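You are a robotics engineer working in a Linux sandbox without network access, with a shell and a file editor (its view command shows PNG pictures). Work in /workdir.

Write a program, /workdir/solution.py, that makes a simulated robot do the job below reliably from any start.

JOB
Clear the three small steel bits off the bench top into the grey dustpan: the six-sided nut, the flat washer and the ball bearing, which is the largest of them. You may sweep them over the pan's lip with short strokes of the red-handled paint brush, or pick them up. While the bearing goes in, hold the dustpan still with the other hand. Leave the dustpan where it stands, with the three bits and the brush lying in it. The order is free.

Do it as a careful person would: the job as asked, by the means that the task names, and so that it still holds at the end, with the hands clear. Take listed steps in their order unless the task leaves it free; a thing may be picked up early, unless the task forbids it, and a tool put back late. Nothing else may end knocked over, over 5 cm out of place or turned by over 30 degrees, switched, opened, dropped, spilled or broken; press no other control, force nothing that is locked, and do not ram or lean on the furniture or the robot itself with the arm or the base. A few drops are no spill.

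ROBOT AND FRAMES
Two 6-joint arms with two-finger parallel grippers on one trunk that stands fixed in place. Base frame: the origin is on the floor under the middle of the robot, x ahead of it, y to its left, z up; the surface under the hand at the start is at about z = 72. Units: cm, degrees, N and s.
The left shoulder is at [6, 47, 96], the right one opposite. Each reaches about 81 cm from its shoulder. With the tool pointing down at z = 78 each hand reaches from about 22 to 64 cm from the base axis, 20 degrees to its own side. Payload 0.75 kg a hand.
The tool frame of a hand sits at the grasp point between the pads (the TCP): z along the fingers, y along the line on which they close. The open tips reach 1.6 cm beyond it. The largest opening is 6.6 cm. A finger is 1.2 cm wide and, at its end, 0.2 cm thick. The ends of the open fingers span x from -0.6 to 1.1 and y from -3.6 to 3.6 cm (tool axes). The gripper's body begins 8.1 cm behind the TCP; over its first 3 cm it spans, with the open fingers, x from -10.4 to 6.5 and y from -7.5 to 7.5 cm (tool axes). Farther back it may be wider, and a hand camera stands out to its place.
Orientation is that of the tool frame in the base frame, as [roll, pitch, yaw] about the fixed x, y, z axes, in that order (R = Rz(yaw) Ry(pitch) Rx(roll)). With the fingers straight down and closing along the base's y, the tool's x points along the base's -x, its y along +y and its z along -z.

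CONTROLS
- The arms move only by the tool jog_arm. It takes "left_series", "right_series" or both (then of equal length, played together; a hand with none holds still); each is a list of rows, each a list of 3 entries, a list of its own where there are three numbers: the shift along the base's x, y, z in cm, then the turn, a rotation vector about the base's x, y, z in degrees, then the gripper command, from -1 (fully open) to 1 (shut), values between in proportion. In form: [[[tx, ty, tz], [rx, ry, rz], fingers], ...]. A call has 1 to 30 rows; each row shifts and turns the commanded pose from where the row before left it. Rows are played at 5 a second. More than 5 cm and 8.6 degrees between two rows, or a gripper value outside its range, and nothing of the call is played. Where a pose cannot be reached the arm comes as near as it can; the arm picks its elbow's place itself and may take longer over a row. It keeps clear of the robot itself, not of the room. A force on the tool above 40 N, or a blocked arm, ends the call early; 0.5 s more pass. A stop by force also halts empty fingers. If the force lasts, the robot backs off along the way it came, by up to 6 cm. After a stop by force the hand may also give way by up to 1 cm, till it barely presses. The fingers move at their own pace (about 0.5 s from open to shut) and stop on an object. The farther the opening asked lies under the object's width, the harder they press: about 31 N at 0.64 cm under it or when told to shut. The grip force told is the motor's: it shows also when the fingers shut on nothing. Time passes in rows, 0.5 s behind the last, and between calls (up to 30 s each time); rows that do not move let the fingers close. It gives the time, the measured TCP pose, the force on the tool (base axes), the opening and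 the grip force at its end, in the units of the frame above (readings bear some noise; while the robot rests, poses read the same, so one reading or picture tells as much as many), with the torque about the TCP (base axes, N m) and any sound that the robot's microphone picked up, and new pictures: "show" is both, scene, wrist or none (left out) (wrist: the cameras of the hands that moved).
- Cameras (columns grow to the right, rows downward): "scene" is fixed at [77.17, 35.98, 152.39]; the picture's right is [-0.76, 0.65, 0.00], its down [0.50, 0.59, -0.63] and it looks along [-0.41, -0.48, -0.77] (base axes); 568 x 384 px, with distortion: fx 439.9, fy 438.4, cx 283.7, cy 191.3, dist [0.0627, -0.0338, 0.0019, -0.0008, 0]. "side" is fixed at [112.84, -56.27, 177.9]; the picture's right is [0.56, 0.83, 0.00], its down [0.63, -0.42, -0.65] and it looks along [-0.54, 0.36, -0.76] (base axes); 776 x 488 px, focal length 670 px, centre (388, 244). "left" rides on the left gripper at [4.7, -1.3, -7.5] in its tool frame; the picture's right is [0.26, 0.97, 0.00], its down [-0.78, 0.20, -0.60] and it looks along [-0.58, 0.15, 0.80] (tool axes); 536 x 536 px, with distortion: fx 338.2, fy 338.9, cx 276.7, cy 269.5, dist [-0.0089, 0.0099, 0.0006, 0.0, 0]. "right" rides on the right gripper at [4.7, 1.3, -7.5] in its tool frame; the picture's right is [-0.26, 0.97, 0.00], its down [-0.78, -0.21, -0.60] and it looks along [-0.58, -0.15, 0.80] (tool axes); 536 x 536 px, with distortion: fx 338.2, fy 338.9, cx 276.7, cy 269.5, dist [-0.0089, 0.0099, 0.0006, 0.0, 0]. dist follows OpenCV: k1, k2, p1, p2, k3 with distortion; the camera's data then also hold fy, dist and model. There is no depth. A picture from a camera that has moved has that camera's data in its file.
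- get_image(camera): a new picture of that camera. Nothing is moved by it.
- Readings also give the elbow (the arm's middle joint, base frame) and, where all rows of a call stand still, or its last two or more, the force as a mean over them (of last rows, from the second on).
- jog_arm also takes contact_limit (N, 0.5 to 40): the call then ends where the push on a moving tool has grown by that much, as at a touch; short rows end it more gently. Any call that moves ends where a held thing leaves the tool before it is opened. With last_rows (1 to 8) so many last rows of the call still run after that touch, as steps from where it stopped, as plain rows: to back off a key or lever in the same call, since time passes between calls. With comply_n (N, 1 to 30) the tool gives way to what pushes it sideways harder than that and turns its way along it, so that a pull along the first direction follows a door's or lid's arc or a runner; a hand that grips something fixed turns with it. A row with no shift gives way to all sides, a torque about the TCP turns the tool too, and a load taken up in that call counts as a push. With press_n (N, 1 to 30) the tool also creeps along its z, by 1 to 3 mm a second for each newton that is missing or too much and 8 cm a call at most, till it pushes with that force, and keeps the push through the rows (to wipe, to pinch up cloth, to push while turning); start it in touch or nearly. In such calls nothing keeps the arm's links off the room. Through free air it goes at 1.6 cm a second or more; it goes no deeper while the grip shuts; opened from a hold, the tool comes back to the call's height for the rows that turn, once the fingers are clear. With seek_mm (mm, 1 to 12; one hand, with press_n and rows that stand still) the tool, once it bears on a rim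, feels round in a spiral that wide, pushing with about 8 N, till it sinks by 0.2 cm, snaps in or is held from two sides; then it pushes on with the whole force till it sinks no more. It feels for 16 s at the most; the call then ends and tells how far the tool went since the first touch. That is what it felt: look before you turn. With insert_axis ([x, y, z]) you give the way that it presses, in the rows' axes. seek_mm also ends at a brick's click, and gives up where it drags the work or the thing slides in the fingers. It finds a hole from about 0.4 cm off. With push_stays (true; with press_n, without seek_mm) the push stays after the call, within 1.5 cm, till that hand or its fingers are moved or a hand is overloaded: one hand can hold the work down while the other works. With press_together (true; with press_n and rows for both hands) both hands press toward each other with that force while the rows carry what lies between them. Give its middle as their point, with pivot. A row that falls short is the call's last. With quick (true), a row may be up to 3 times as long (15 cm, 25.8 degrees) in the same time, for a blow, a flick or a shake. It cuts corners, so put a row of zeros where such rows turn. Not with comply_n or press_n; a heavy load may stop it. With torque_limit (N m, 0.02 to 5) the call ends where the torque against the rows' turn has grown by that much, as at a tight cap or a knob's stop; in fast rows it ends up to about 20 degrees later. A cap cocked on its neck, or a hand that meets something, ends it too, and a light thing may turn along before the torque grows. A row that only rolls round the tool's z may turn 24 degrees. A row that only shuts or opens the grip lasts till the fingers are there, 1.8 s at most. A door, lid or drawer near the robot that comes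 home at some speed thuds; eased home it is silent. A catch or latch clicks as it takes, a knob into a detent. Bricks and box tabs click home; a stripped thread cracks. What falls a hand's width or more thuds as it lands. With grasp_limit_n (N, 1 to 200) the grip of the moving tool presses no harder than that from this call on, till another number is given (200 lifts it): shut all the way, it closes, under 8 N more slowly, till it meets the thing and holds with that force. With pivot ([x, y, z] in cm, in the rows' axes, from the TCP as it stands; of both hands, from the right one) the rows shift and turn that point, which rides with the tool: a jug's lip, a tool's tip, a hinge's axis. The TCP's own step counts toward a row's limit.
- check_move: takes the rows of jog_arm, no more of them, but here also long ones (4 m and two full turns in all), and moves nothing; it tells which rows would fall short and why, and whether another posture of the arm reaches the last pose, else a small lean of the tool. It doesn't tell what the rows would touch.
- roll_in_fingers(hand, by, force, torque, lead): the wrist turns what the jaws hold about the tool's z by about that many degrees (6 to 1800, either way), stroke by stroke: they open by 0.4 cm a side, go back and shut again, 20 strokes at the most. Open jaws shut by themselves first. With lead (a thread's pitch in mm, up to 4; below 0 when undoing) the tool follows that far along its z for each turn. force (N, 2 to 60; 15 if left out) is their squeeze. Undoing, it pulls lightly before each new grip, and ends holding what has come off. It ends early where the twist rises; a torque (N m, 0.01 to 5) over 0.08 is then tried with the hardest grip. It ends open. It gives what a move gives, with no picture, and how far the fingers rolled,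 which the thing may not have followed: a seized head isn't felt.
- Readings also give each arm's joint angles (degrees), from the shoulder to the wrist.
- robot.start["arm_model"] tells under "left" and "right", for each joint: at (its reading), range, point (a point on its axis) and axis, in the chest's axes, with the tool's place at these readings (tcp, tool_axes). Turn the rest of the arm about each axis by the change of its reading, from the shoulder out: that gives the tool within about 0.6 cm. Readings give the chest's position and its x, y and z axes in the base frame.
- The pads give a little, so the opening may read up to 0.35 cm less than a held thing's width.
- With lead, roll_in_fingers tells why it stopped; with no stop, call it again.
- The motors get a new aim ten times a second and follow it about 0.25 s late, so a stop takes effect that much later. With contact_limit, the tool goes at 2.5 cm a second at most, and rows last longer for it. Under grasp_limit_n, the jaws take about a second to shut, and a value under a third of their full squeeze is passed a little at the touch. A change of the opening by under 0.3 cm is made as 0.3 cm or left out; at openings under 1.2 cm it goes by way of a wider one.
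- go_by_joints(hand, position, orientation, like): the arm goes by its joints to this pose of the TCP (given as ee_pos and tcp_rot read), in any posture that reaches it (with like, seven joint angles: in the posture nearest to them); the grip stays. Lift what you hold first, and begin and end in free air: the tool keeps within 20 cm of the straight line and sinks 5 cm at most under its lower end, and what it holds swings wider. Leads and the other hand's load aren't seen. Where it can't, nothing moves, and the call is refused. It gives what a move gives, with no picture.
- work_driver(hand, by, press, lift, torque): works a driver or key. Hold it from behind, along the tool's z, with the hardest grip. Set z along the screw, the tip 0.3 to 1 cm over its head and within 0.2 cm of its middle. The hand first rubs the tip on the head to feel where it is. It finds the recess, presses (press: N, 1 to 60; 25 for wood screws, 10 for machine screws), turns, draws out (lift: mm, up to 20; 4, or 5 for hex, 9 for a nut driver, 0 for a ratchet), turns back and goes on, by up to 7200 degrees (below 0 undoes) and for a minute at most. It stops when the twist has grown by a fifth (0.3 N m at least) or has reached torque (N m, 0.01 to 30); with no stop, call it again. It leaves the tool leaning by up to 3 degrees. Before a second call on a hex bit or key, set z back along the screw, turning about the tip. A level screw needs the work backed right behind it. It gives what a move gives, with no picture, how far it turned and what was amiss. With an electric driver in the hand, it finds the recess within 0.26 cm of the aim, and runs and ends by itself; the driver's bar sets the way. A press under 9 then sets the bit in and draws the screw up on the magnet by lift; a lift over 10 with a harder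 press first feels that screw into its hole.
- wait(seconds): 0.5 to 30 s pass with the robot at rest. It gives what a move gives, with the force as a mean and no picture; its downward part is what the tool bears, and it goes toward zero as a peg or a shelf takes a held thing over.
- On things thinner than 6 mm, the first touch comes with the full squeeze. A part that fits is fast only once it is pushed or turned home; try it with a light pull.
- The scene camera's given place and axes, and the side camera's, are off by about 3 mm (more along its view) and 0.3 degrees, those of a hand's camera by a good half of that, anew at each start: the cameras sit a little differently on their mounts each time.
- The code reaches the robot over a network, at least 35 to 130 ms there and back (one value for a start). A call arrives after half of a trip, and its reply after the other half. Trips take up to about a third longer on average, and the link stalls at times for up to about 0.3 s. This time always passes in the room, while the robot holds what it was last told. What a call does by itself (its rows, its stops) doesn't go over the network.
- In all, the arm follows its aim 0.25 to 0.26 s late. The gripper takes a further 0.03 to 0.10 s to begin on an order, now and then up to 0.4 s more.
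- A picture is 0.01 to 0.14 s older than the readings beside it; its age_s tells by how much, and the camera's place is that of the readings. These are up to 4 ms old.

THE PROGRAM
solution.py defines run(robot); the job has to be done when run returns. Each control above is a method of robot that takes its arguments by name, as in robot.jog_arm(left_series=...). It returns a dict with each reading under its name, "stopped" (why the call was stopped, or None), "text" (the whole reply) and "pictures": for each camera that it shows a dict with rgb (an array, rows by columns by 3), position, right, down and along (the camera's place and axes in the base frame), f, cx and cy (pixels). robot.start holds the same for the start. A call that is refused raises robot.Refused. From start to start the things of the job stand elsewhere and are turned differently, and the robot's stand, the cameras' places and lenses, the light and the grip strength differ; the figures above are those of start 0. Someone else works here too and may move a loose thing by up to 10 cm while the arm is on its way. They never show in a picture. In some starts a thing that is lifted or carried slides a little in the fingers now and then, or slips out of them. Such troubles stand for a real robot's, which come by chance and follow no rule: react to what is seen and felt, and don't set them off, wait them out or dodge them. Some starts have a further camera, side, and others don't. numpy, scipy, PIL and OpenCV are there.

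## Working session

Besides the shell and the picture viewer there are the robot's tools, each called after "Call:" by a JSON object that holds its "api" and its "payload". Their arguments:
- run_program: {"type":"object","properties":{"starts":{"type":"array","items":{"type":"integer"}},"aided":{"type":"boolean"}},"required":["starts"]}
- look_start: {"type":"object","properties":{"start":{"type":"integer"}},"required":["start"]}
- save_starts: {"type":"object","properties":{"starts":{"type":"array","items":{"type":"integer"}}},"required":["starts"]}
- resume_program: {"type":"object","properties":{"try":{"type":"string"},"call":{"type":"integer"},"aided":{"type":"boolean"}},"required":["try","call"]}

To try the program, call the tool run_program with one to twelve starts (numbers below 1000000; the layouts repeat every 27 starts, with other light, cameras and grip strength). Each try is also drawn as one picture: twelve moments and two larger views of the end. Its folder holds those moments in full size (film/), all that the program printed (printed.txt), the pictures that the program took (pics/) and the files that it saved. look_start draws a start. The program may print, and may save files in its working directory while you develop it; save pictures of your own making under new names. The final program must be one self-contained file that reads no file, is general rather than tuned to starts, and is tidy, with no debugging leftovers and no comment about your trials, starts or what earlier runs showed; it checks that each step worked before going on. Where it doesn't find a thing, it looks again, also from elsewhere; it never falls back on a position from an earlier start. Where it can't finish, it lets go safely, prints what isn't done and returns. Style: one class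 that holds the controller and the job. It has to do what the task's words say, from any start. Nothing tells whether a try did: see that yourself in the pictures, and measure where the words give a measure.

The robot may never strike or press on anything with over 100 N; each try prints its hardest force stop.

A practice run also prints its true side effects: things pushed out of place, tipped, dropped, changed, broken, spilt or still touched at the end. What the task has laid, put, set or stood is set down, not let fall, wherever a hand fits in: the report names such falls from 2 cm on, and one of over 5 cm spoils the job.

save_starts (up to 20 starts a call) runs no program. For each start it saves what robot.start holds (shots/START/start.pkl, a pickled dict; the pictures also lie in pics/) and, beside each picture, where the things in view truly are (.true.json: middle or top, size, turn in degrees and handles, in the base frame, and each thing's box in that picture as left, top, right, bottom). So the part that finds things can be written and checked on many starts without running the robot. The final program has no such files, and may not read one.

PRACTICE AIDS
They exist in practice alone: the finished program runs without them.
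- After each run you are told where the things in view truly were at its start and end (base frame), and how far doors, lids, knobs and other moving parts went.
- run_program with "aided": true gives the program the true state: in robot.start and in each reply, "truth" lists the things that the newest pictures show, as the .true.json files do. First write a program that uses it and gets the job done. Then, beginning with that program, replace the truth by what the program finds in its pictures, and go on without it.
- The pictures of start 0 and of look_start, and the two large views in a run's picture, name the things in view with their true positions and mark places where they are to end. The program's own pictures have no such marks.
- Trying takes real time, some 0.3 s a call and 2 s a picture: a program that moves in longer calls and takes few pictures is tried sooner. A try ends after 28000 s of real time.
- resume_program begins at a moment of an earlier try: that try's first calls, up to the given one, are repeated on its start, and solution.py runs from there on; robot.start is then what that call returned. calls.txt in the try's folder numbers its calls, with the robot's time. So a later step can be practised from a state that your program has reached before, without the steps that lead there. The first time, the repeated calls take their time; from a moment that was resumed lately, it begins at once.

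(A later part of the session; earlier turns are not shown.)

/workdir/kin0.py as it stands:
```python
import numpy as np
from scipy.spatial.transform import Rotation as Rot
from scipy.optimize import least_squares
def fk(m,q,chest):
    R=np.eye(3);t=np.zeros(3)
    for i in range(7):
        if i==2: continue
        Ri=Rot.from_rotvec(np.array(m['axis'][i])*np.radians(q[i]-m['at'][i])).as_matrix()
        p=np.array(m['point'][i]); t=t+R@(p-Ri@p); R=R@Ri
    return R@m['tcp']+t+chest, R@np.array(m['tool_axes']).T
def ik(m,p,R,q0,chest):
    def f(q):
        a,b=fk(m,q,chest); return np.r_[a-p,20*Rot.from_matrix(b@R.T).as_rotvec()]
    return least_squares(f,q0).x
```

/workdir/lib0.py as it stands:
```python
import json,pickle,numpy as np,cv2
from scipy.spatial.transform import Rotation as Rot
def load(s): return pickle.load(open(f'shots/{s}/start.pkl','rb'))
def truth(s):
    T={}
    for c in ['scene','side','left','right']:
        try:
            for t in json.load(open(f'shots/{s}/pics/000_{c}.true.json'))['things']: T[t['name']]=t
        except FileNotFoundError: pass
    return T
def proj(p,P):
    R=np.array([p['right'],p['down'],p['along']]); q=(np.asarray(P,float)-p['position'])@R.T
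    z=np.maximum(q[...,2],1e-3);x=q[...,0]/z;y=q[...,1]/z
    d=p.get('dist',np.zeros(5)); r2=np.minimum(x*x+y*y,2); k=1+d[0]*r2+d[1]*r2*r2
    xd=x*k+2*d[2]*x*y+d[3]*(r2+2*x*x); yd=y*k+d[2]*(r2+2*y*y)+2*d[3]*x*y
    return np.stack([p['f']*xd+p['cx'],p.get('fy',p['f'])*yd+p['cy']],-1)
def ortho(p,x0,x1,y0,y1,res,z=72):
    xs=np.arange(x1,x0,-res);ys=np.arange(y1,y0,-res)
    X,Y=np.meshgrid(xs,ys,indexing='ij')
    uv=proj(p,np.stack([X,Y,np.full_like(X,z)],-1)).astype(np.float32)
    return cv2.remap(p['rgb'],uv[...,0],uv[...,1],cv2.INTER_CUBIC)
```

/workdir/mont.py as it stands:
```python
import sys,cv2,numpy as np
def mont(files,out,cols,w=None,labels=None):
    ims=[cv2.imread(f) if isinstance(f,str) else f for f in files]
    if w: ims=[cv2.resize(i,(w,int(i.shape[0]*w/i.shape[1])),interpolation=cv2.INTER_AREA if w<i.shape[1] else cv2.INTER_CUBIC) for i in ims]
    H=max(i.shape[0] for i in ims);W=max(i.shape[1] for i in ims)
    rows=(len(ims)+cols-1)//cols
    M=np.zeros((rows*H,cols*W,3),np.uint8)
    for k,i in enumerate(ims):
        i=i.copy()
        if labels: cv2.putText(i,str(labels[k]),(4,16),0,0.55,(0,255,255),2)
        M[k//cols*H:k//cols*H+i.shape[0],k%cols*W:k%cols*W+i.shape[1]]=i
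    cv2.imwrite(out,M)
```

View /workdir/v/a.png

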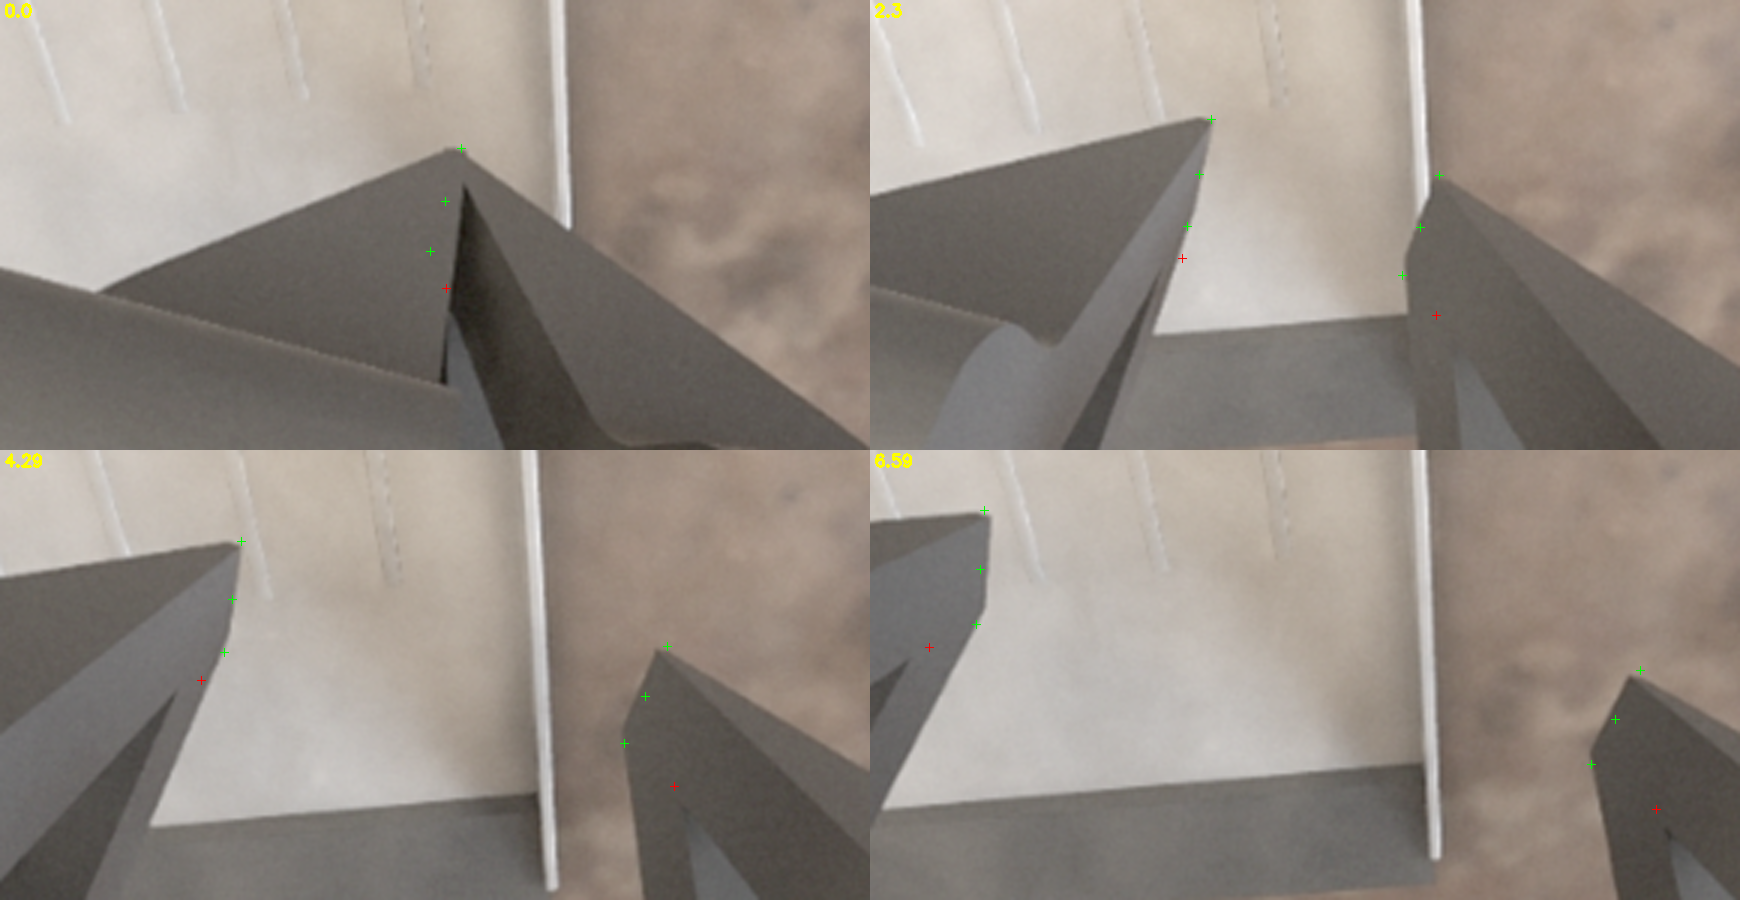

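```bash
cd /workdir; cat > reg0.py <<'E'
import numpy as np,cv2,pickle,time
from scipy.spatial.transform import Rotation as Rot
from scipy.optimize import least_squares
from lib0 import load,truth
Z0=72.
def cam(p):
    R=np.array([p['right'],p['down'],p['along']],float); R=Rot.from_matrix(R).as_matrix()
    return dict(pos=np.array(p['position'],float),R=R,f=np.array([p['f'],p.get('fy',p['f'])]),c=np.array([p['cx'],p['cy']]),dist=np.array(p.get('dist',np.zeros(5))),rgb=p['rgb'])
def project(c,P):
    q=(np.asarray(P,float)-c['pos'])@c['R'].T
    z=np.maximum(q[...,2],1e-2);x=q[...,0]/z;y=q[...,1]/z
    d=c['dist']; r2=np.minimum(x*x+y*y,1.6); k=1+d[0]*r2+d[1]*r2*r2
    return np.stack([x*k+2*d[2]*x*y+d[3]*(r2+2*x*x),y*k+d[2]*(r2+2*y*y)+2*d[3]*x*y],-1)*c['f']+c['c']
RES=0.2; X0,Y0=14,-62; NX,NY=380,620
GX,GY=np.meshgrid(X0+RES*np.arange(NX),Y0+RES*np.arange(NY),indexing='ij')
GRID=np.stack([GX,GY,np.full_like(GX,Z0)],-1)
def blur(a,s): return cv2.GaussianBlur(a,(0,0),s)
def texture(c,hide=None,far=1e9):
    rgb=c['rgb'].astype(np.float32)
    h=c['pos'][2]-Z0
    s=0.45*RES*c['f'][0]/(1.25*h)
    L=np.log(blur(rgb,max(s,0.5)).mean(2)+6)
    ok=np.ones(L.shape,np.uint8); 
    if hide is not None: ok[hide>0]=0
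    ok=cv2.erode(ok,np.ones((5,5),np.uint8),borderValue=0)
    uv=project(c,GRID).astype(np.float32)
    o=cv2.remap(L,uv[...,0],uv[...,1],cv2.INTER_LINEAR); m=cv2.remap(ok,uv[...,0],uv[...,1],cv2.INTER_NEAREST)
    m[np.linalg.norm(GRID-c['pos'],axis=-1)>far]=0
    e=np.abs(blur(o,1)-blur(o,4))
    m[cv2.dilate((e>0.17).astype(np.uint8),np.ones((7,7),np.uint8))>0]=0
    m=m.astype(np.float32)
    t=blur(o*m,1.0)/(blur(m,1.0)+1e-3)-blur(o*m,6)/(blur(m,6)+1e-3)
    t*=m
    t/=np.sqrt(blur(t*t,12)/(blur(m,12)+1e-3))+0.012
    return np.clip(t,-2.5,2.5),m
def fingers(c,tp,tR,w):
    m=np.zeros(c['rgb'].shape[:2],np.uint8)
    for s in(-1,1):
        P=[(sx*(0.8+0.27*d),s*(w/2+y),1.8-d) for d in (0,6.5) for sx in(-1,1) for y in(-0.2,0.4+0.48*d)]
        P+=[(sx*3.2,s*(w/2+y),-6.5) for sx in (-1,0.5) for y in(-0.2,3.5)]
        cv2.fillConvexPoly(m,cv2.convexHull(np.clip(project(c,tp+np.array(P)@tR.T),-3000,3000).astype(np.int32)),1)
    return m
def moved(c,tp,e):
    R=Rot.from_rotvec(e[3:]).as_matrix()
    return dict(c,pos=tp+e[:3]+R@(c['pos']-tp),R=c['R']@R.T)
def register(c,tp,tR,w,ref,e0=None,verbose=False,plan=((20,16),(6,14),(3,12))):
    e=np.zeros(6) if e0 is None else e0.copy()
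    hide=fingers(c,tp,tR,w); rt,rm=ref
    h=c['pos'][2]-Z0
    for srch,half in plan:
        ce=moved(c,tp,e); t,m=texture(ce,hide,far=2.6*h)
        k=2*half+1; cov=cv2.blur(m,(k,k))*cv2.blur(rm,(k,k))
        A=[];B=[];W=[]
        b=half+srch; st=max(4,int(np.sqrt((cov>0.7).sum()/250)))
        for i,j in np.argwhere(cov[b:-b:st,b:-b:st]>0.7)*st+b:
            r=cv2.matchTemplate(rt[i-b:i+b+1,j-b:j+b+1],t[i-half:i+half+1,j-half:j+half+1],cv2.TM_CCORR_NORMED)
            _,v,_,(q,p)=cv2.minMaxLoc(r)
            if v<0.35 or min(p,q)==0 or max(p,q)==2*srch: continue
            dp=0.5*(r[p-1,q]-r[p+1,q])/(r[p-1,q]+r[p+1,q]-2*v-1e-9); dq=0.5*(r[p,q-1]-r[p,q+1])/(r[p,q-1]+r[p,q+1]-2*v-1e-9)
            A.append(GRID[i,j]);B.append(GRID[i,j,:2]+RES*np.array([p+dp-srch,q+dq-srch]));W.append(v)
        if len(A)<8: return None,0,0
        A,B,W=map(np.array,(A,B,W))
        rays=(A-ce['pos'])@ce['R'].T
        def res(x):
            cx=moved(c,tp,x); d=rays@cx['R']; P=cx['pos']+d*((Z0-cx['pos'][2])/d[:,2:])
            return P[:,:2]-B
        inl=np.ones(len(A),bool)
        if srch>8:
            H,inl=cv2.findHomography(A[:,:2],B,cv2.RANSAC,0.4); inl=inl.ravel()>0
        f=lambda x:np.r_[(res(x)*(W*inl)[:,None]).ravel()/0.08,x[:3]/0.7,x[3:]/0.07]
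        if srch>8: e=least_squares(f,e).x
        e=least_squares(f,e,loss='cauchy').x
        d=np.linalg.norm(res(e),axis=1)
        if verbose: print('   ',len(A),(d<0.25).sum(),np.median(d).round(3),np.median(W).round(2),e[:3].round(2),np.degrees(e[3:]).round(2))
    return e,(d<0.25).sum(),len(d)
def pose(r,h): return np.array(r[h+'_ee_pos']),Rot.from_euler('xyz',r[h+'_tcp_rot'],degrees=True).as_matrix()
if __name__=='__main__':
    np.set_printoptions(precision=2,suppress=True,linewidth=200)
    L=pickle.load(open('runs/003_start4/log.pkl','rb'))
    st=L[0][1]
    for fc in ('scene','side'):
        ref=texture(cam(st['pictures'][fc])); e=None
        for tag,r in L:
            if 'left' not in r.get('pictures',{}): continue
            t0=time.time();tp,tR=pose(r,'left')
            e1,n,N=register(cam(r['pictures']['left']),tp,tR,r['left_width'],ref,e)
            if e1 is None: print(tag,'fail');continue
            e=e1
            print(fc,tag,tp,n,N,e[:3],np.degrees(e[3:]),'tipz',(tp+e[:3])[2]-1.6,round(time.time()-t0,2))
E
python3 reg0.py
```

```text
scene start [ 32.43  14.33 103.1 ] 245 268 [-0.52 -0.74  0.01] [ 2.91 -0.92  0.08] tipz 101.51477448430519 0.29
scene a [51.01 21.67 92.06] 257 272 [-0.57 -0.58  0.22] [ 2.44  0.49 -0.41] tipz 90.6817209981675 0.29
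scene b [51.29 21.53 85.58] 264 279 [-0.63 -0.61  0.16] [ 2.39  0.5  -0.64] tipz 84.14057259310677 0.29
scene c [51.31 21.66 80.47] 143 159 [-0.7  -0.62  0.14] [ 2.    0.31 -1.38] tipz 79.0130089331077 0.22
scene d [51.29 21.68 77.48] 70 90 [-0.61 -0.49  0.66] [-1.31  1.99 -0.87] tipz 76.53679777331234 0.2
scene e [50.98 21.99 75.63] 54 70 [-0.02 -0.19 -0.91] [-2.88 -1.37 -2.58] tipz 73.11935837883831 0.19
scene z [51.09 21.93 74.96] 51 60 [ 0.16 -0.11 -1.21] [-3.41 -2.13 -3.46] tipz 72.14604900216185 0.17
scene z [51.03 21.93 74.09] 52 57 [ 0.05 -0.13 -0.9 ] [-2.83 -1.38 -3.59] tipz 71.59027809388431 0.18
scene z [51.09 21.89 73.78] 49 49 [ 0.08 -0.14 -0.85] [-2.43 -1.26 -3.97] tipz 71.333761692995 0.16
z fail
close fail
up fail
down fail
scene open [51.39 20.44 75.5 ] 64 79 [-0.21 -0.21 -0.93] [-0.72 -1.95 -2.6 ] tipz 72.9704745484749 0.19
scene up [50.85 20.76 85.19] 286 302 [-0.63 -0.56  0.08] [ 2.18  0.45 -0.83] tipz 83.67423552052786 0.28
scene turn [51.13 20.49 86.65] 229 255 [-0.62 -0.51  0.03] [ 2.64  0.33 -0.55] tipz 85.08356818860818 0.28
scene tilt [59.21 12.93 86.92] 231 267 [-0.88 -0.57 -0.24] [ 2.52  0.66 -0.87] tipz 85.08316932714672 0.28
scene tilt2 [59.52 12.53 83.48] 200 243 [-0.82 -0.54 -0.12] [ 2.27  1.05 -1.16] tipz 81.75616243710142 0.28
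side start [ 32.43  14.33 103.1 ] 166 208 [-0.29  0.    0.02] [ 2.56 -0.81 -0.07] tipz 101.52461593997782 0.27
side a [51.01 21.67 92.06] 160 198 [-0.48 -0.08  0.09] [ 2.37  0.31 -0.36] tipz 90.54825735612903 0.28
side b [51.29 21.53 85.58] 165 216 [-0.55 -0.11  0.15] [ 2.34  0.43 -0.7 ] tipz 84.1265839960352 0.3
side c [51.31 21.66 80.47] 124 149 [-0.46 -0.26  0.15] [ 2.46  0.8  -0.71] tipz 79.02248674021654 0.26
side d [51.29 21.68 77.48] 58 67 [-0.41 -0.01  0.43] [-0.81  1.67 -0.88] tipz 76.30992757705232 0.2
side e [50.98 21.99 75.63] 24 29 [ 0.17  0.17 -0.74] [-0.27  0.89 -3.28] tipz 73.2885746060172 0.18
side z [51.09 21.93 74.96] 44 50 [ 0.5   0.27 -1.52] [-2.41 -2.84 -3.46] tipz 71.83853704900642 0.18
side z [51.03 21.93 74.09] 45 49 [ 0.47  0.17 -1.21] [-1.57 -2.03 -3.31] tipz 71.28379148760723 0.18
side z [51.09 21.89 73.78] 44 48 [ 0.39  0.15 -1.01] [-1.47 -1.52 -3.3 ] tipz 71.16912780345426 0.17
side z [51.14 21.88 73.75] 37 41 [ 0.29 -0.01 -0.98] [-1.33 -1.68 -2.42] tipz 71.16661414643146 0.17
close fail
up fail
down fail
side open [51.39 20.44 75.5 ] 35 42 [ 8.96  1.79 -4.14] [-2.41 -6.59 -5.93] tipz 69.7623473363833 0.2
side up [50.85 20.76 85.19] 21 23 [14.79  3.02 -0.16] [ 0.64  7.25 -3.99] tipz 83.43118524356447 0.24
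side turn [51.13 20.49 86.65] 14 25 [15.66  7.88  2.03] [ -1.38   6.57 -11.79] tipz 87.07598487429871 0.29
side tilt [59.21 12.93 86.92] 26 45 [13.68  5.4  -3.85] [-10.41  -1.    -8.11] tipz 81.4655114953664 0.28
side tilt2 [59.52 12.53 83.48] 47 64 [13.67  3.35 -3.96] [-7.25 -2.87 -5.18] tipz 77.92369104744049 0.26
```

```bash
cd /workdir
python3 -c "
from reg0 import *
from mont import *
np.set_printoptions(precision=3,suppress=True,linewidth=200)
ims=[]
for h in ('left','right'):
  P=[];A=[]
  for s in range(40):
    st=load(s);c=cam(st['pictures'][h]);tp,tR=pose(st,h)
    P.append((c['pos']-tp)@tR);A.append(Rot.from_matrix(c['R']@tR).as_rotvec(degrees=True))
    if h=='left' and s<20:
        im=(255*(c['rgb'][...,::-1]/255.)**0.6).astype(np.uint8);t=[]
        for sg,(x0,y0) in ((-1,(135,150)),(1,(355,200))):
            k=3;i=cv2.resize(im[y0:y0+70,x0:x0+55],None,fx=k,fy=k,interpolation=cv2.INTER_CUBIC)
            for q in [(0.6,sg*3.3,1.6),(-0.4,sg*3.3,1.6)]: cv2.drawMarker(i,tuple(((project(c,tp+tR@q)-[x0,y0]+0.5)*k).astype(int)),(0,255,0),0,8)
            t.append(i)
        ims.append(np.hstack(t))
  print(h,np.mean(P,0),np.std(P,0),np.mean(A,0),np.std(A,0),c['f'],c['c'])
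mont(ims,'v/a.png',5)
"
```

```text
left [ 4.692 -1.245 -7.541] [0.085 0.08  0.017] [ 31.134  23.99  -72.442] [0.053 0.055 0.058] [338.2 338.9] [276.7 269.5]
right [ 4.732  1.249 -7.517] [0.046 0.048 0.017] [  25.669   33.381 -100.808] [0.055 0.062 0.056] [338.2 338.9] [276.7 269.5]
```

View /workdir/v/a.png

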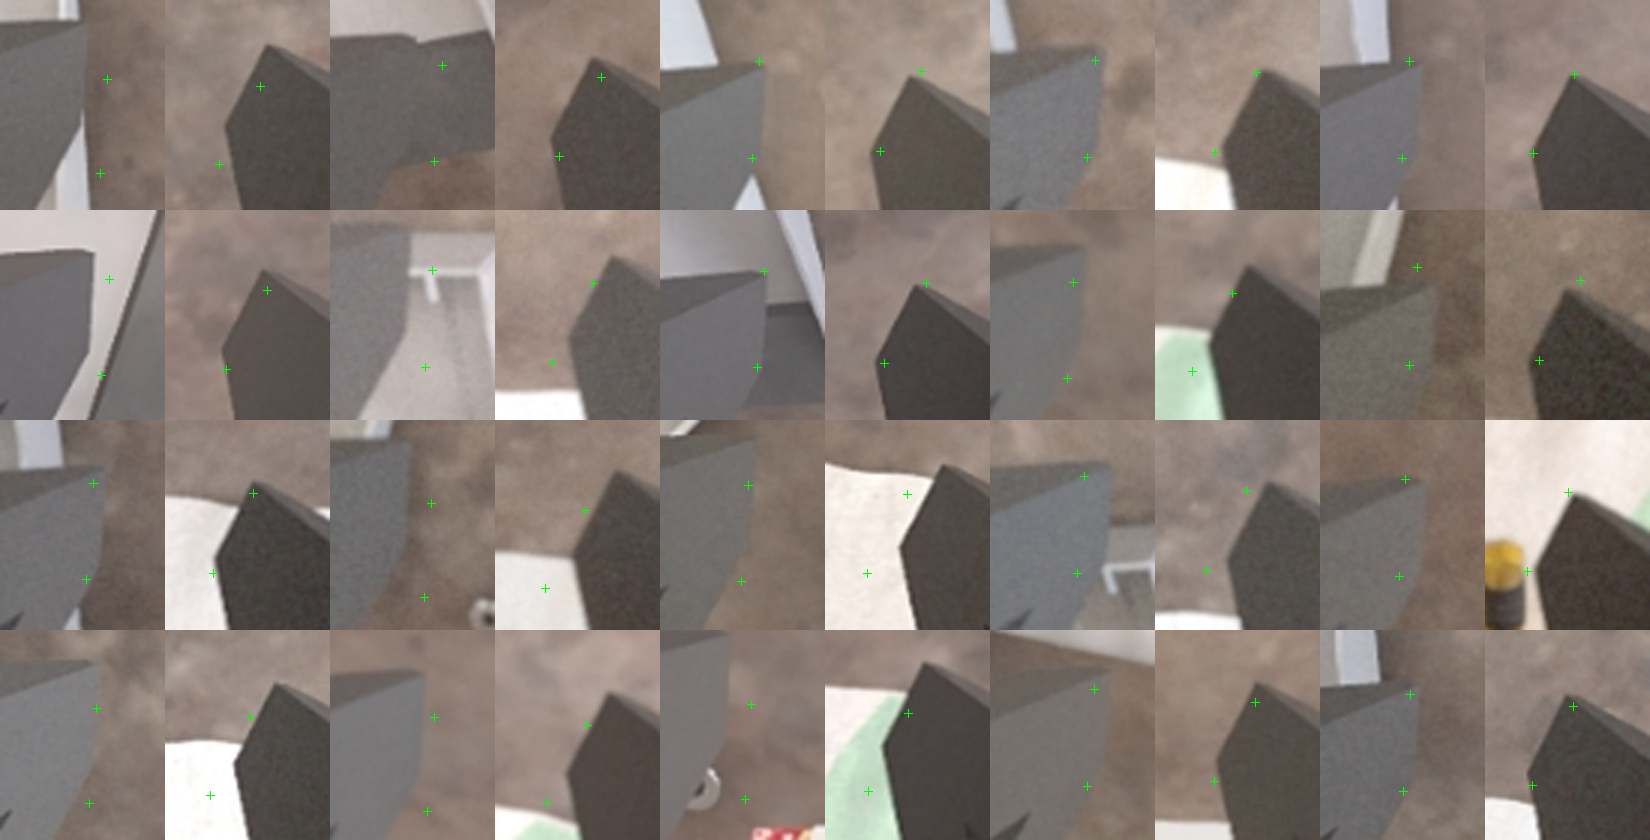

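```bash
cd /workdir; cat > fin0.py <<'E'
from reg0 import *
from mont import *
from scipy.ndimage import map_coordinates
from scipy.optimize import minimize
np.set_printoptions(precision=3,suppress=True,linewidth=200)
def prep(st,h):
    c=cam(st['pictures'][h]);tp,tR=pose(st,h)
    c=dict(c,pos=(c['pos']-tp)@tR,R=c['R']@tR)
    L=np.log(c['rgb'].astype(np.float32)+8); c['g']=[]
    for s in (2.5,1.0):
        b=blur(L,s); gx=cv2.Sobel(b,-1,1,0)/8*s;gy=cv2.Sobel(b,-1,0,1)/8*s
        T=((gx+1j*gy)**2).sum(2); m=np.abs(T); T=T/(m+1e-9)*np.sqrt(m)/(np.sqrt(m)+0.12)
        c['g'].append(T)
    c['w']=st[h+'_width']; return c
def model(p,w):
    xa,xb,z,th,sa,so,sb,dy=p
    P=[];D=[]
    for s in(-1,1):
        y=w/2+dy
        for a,b,n in (((xa,y+th,z),(xa+2.5*sa,y+th+2.5*so,z-2.5),20),((xa,y,z),(xb,y,z),20),((xb,y,z),(xb-3*sb,y,z-3),20)):
            a=np.array(a)*[1,s,1];b=np.array(b)*[1,s,1]
            P.append(a+np.linspace(0.06,0.94,n)[:,None]*(b-a));D.append(np.tile((b-a)/np.linalg.norm(b-a),(n,1)))
    return np.vstack(P),np.vstack(D)
def score(c,P,D,offs,lev):
    t=project(c,P+0.05*D)-project(c,P); t=t[:,0]+1j*t[:,1]; n2=-(t/np.abs(t))**2
    uv=project(c,P[None]-offs[:,None])
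    T=map_coordinates(c['g'][lev],[uv[...,1],uv[...,0]],order=1)
    return (T*np.conj(n2)).real.mean(1)
def grid(r,n): a=np.linspace(-r,r,n); return np.stack(np.meshgrid(a,a,a),-1).reshape(-1,3)
def fit(c,p):
    P,D=model(p,c['w']);o=np.zeros(3)
    for r,n,lev in((0.8,17,0),(0.15,7,1),(0.04,5,1)):
        G=o+grid(r,n);s=score(c,P,D,G,lev);o=G[s.argmax()]
    return o,s.max()
C=[prep(load(s),h) for s in range(0,40) for h in('left','right')]
p=np.array([0.7,-0.3,1.6,0.15,0.26,0.42,0.26,0])
for it in range(4):
    O=[fit(c,p) for c in C];S=np.array([o[1] for o in O]);O=np.array([o[0] for o in O])
    print(p,S.mean(),S.min(),O[0::2].mean(0),O[1::2].mean(0),O.std(0))
    m=O.mean(0)*[1,0,1]
    def f(x):
        P,D=model(x,6.6); return -np.mean([score(c,P,D,o[None],0 if it==0 else 1)[0] for c,o in zip(C[:40],O)])
    if it<3:
        p=minimize(f,p,method='Powell',options=dict(maxiter=2,xtol=1e-2,direc=np.eye(8)*0.03)).x
        p[0]-=m[0];p[1]-=m[0];p[2]-=m[2]
ims=[]
for c,o in list(zip(C,O))[:6]:
    im=(255*(c['rgb'][...,::-1]/255.)**0.6).astype(np.uint8)[130:340,60:480];im=cv2.resize(im,None,fx=2,fy=2)
    for u in project(c,model(p,6.6)[0]-o): cv2.circle(im,tuple(((u-[60,130]+.5)*2).astype(int)),1,(0,255,0))
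    ims.append(im)
mont(ims,'v/a.png',2)
E
time python3 fin0.py
```

```text
[ 0.7  -0.3   1.6   0.15  0.26  0.42  0.26  0.  ] 0.42785156880193737 0.3255315178477184 [-0.061  0.026  0.061] [-0.177 -0.001  0.056] [0.193 0.129 0.193]
[ 0.787 -0.029  1.583  0.153  0.233  0.461  0.223  0.005] 0.547473990223587 0.4523810111058643 [ 0.071  0.049 -0.058] [-0.048 -0.019 -0.064] [0.188 0.127 0.176]
[ 0.814 -0.112  1.604  0.145  0.217  0.455  0.19  -0.004] 0.5735628772791646 0.4753201666335368 [0.05  0.052 0.005] [-0.07  -0.023  0.007] [0.188 0.128 0.179]
[ 0.837 -0.111  1.591  0.14   0.214  0.437  0.186 -0.006] 0.5778378796740414 0.4825262845704928 [ 0.057  0.054 -0.003] [-0.066 -0.024 -0.   ] [0.187 0.13  0.175]
real	0m30.174s
user	0m27.539s
sys	0m2.686s
```

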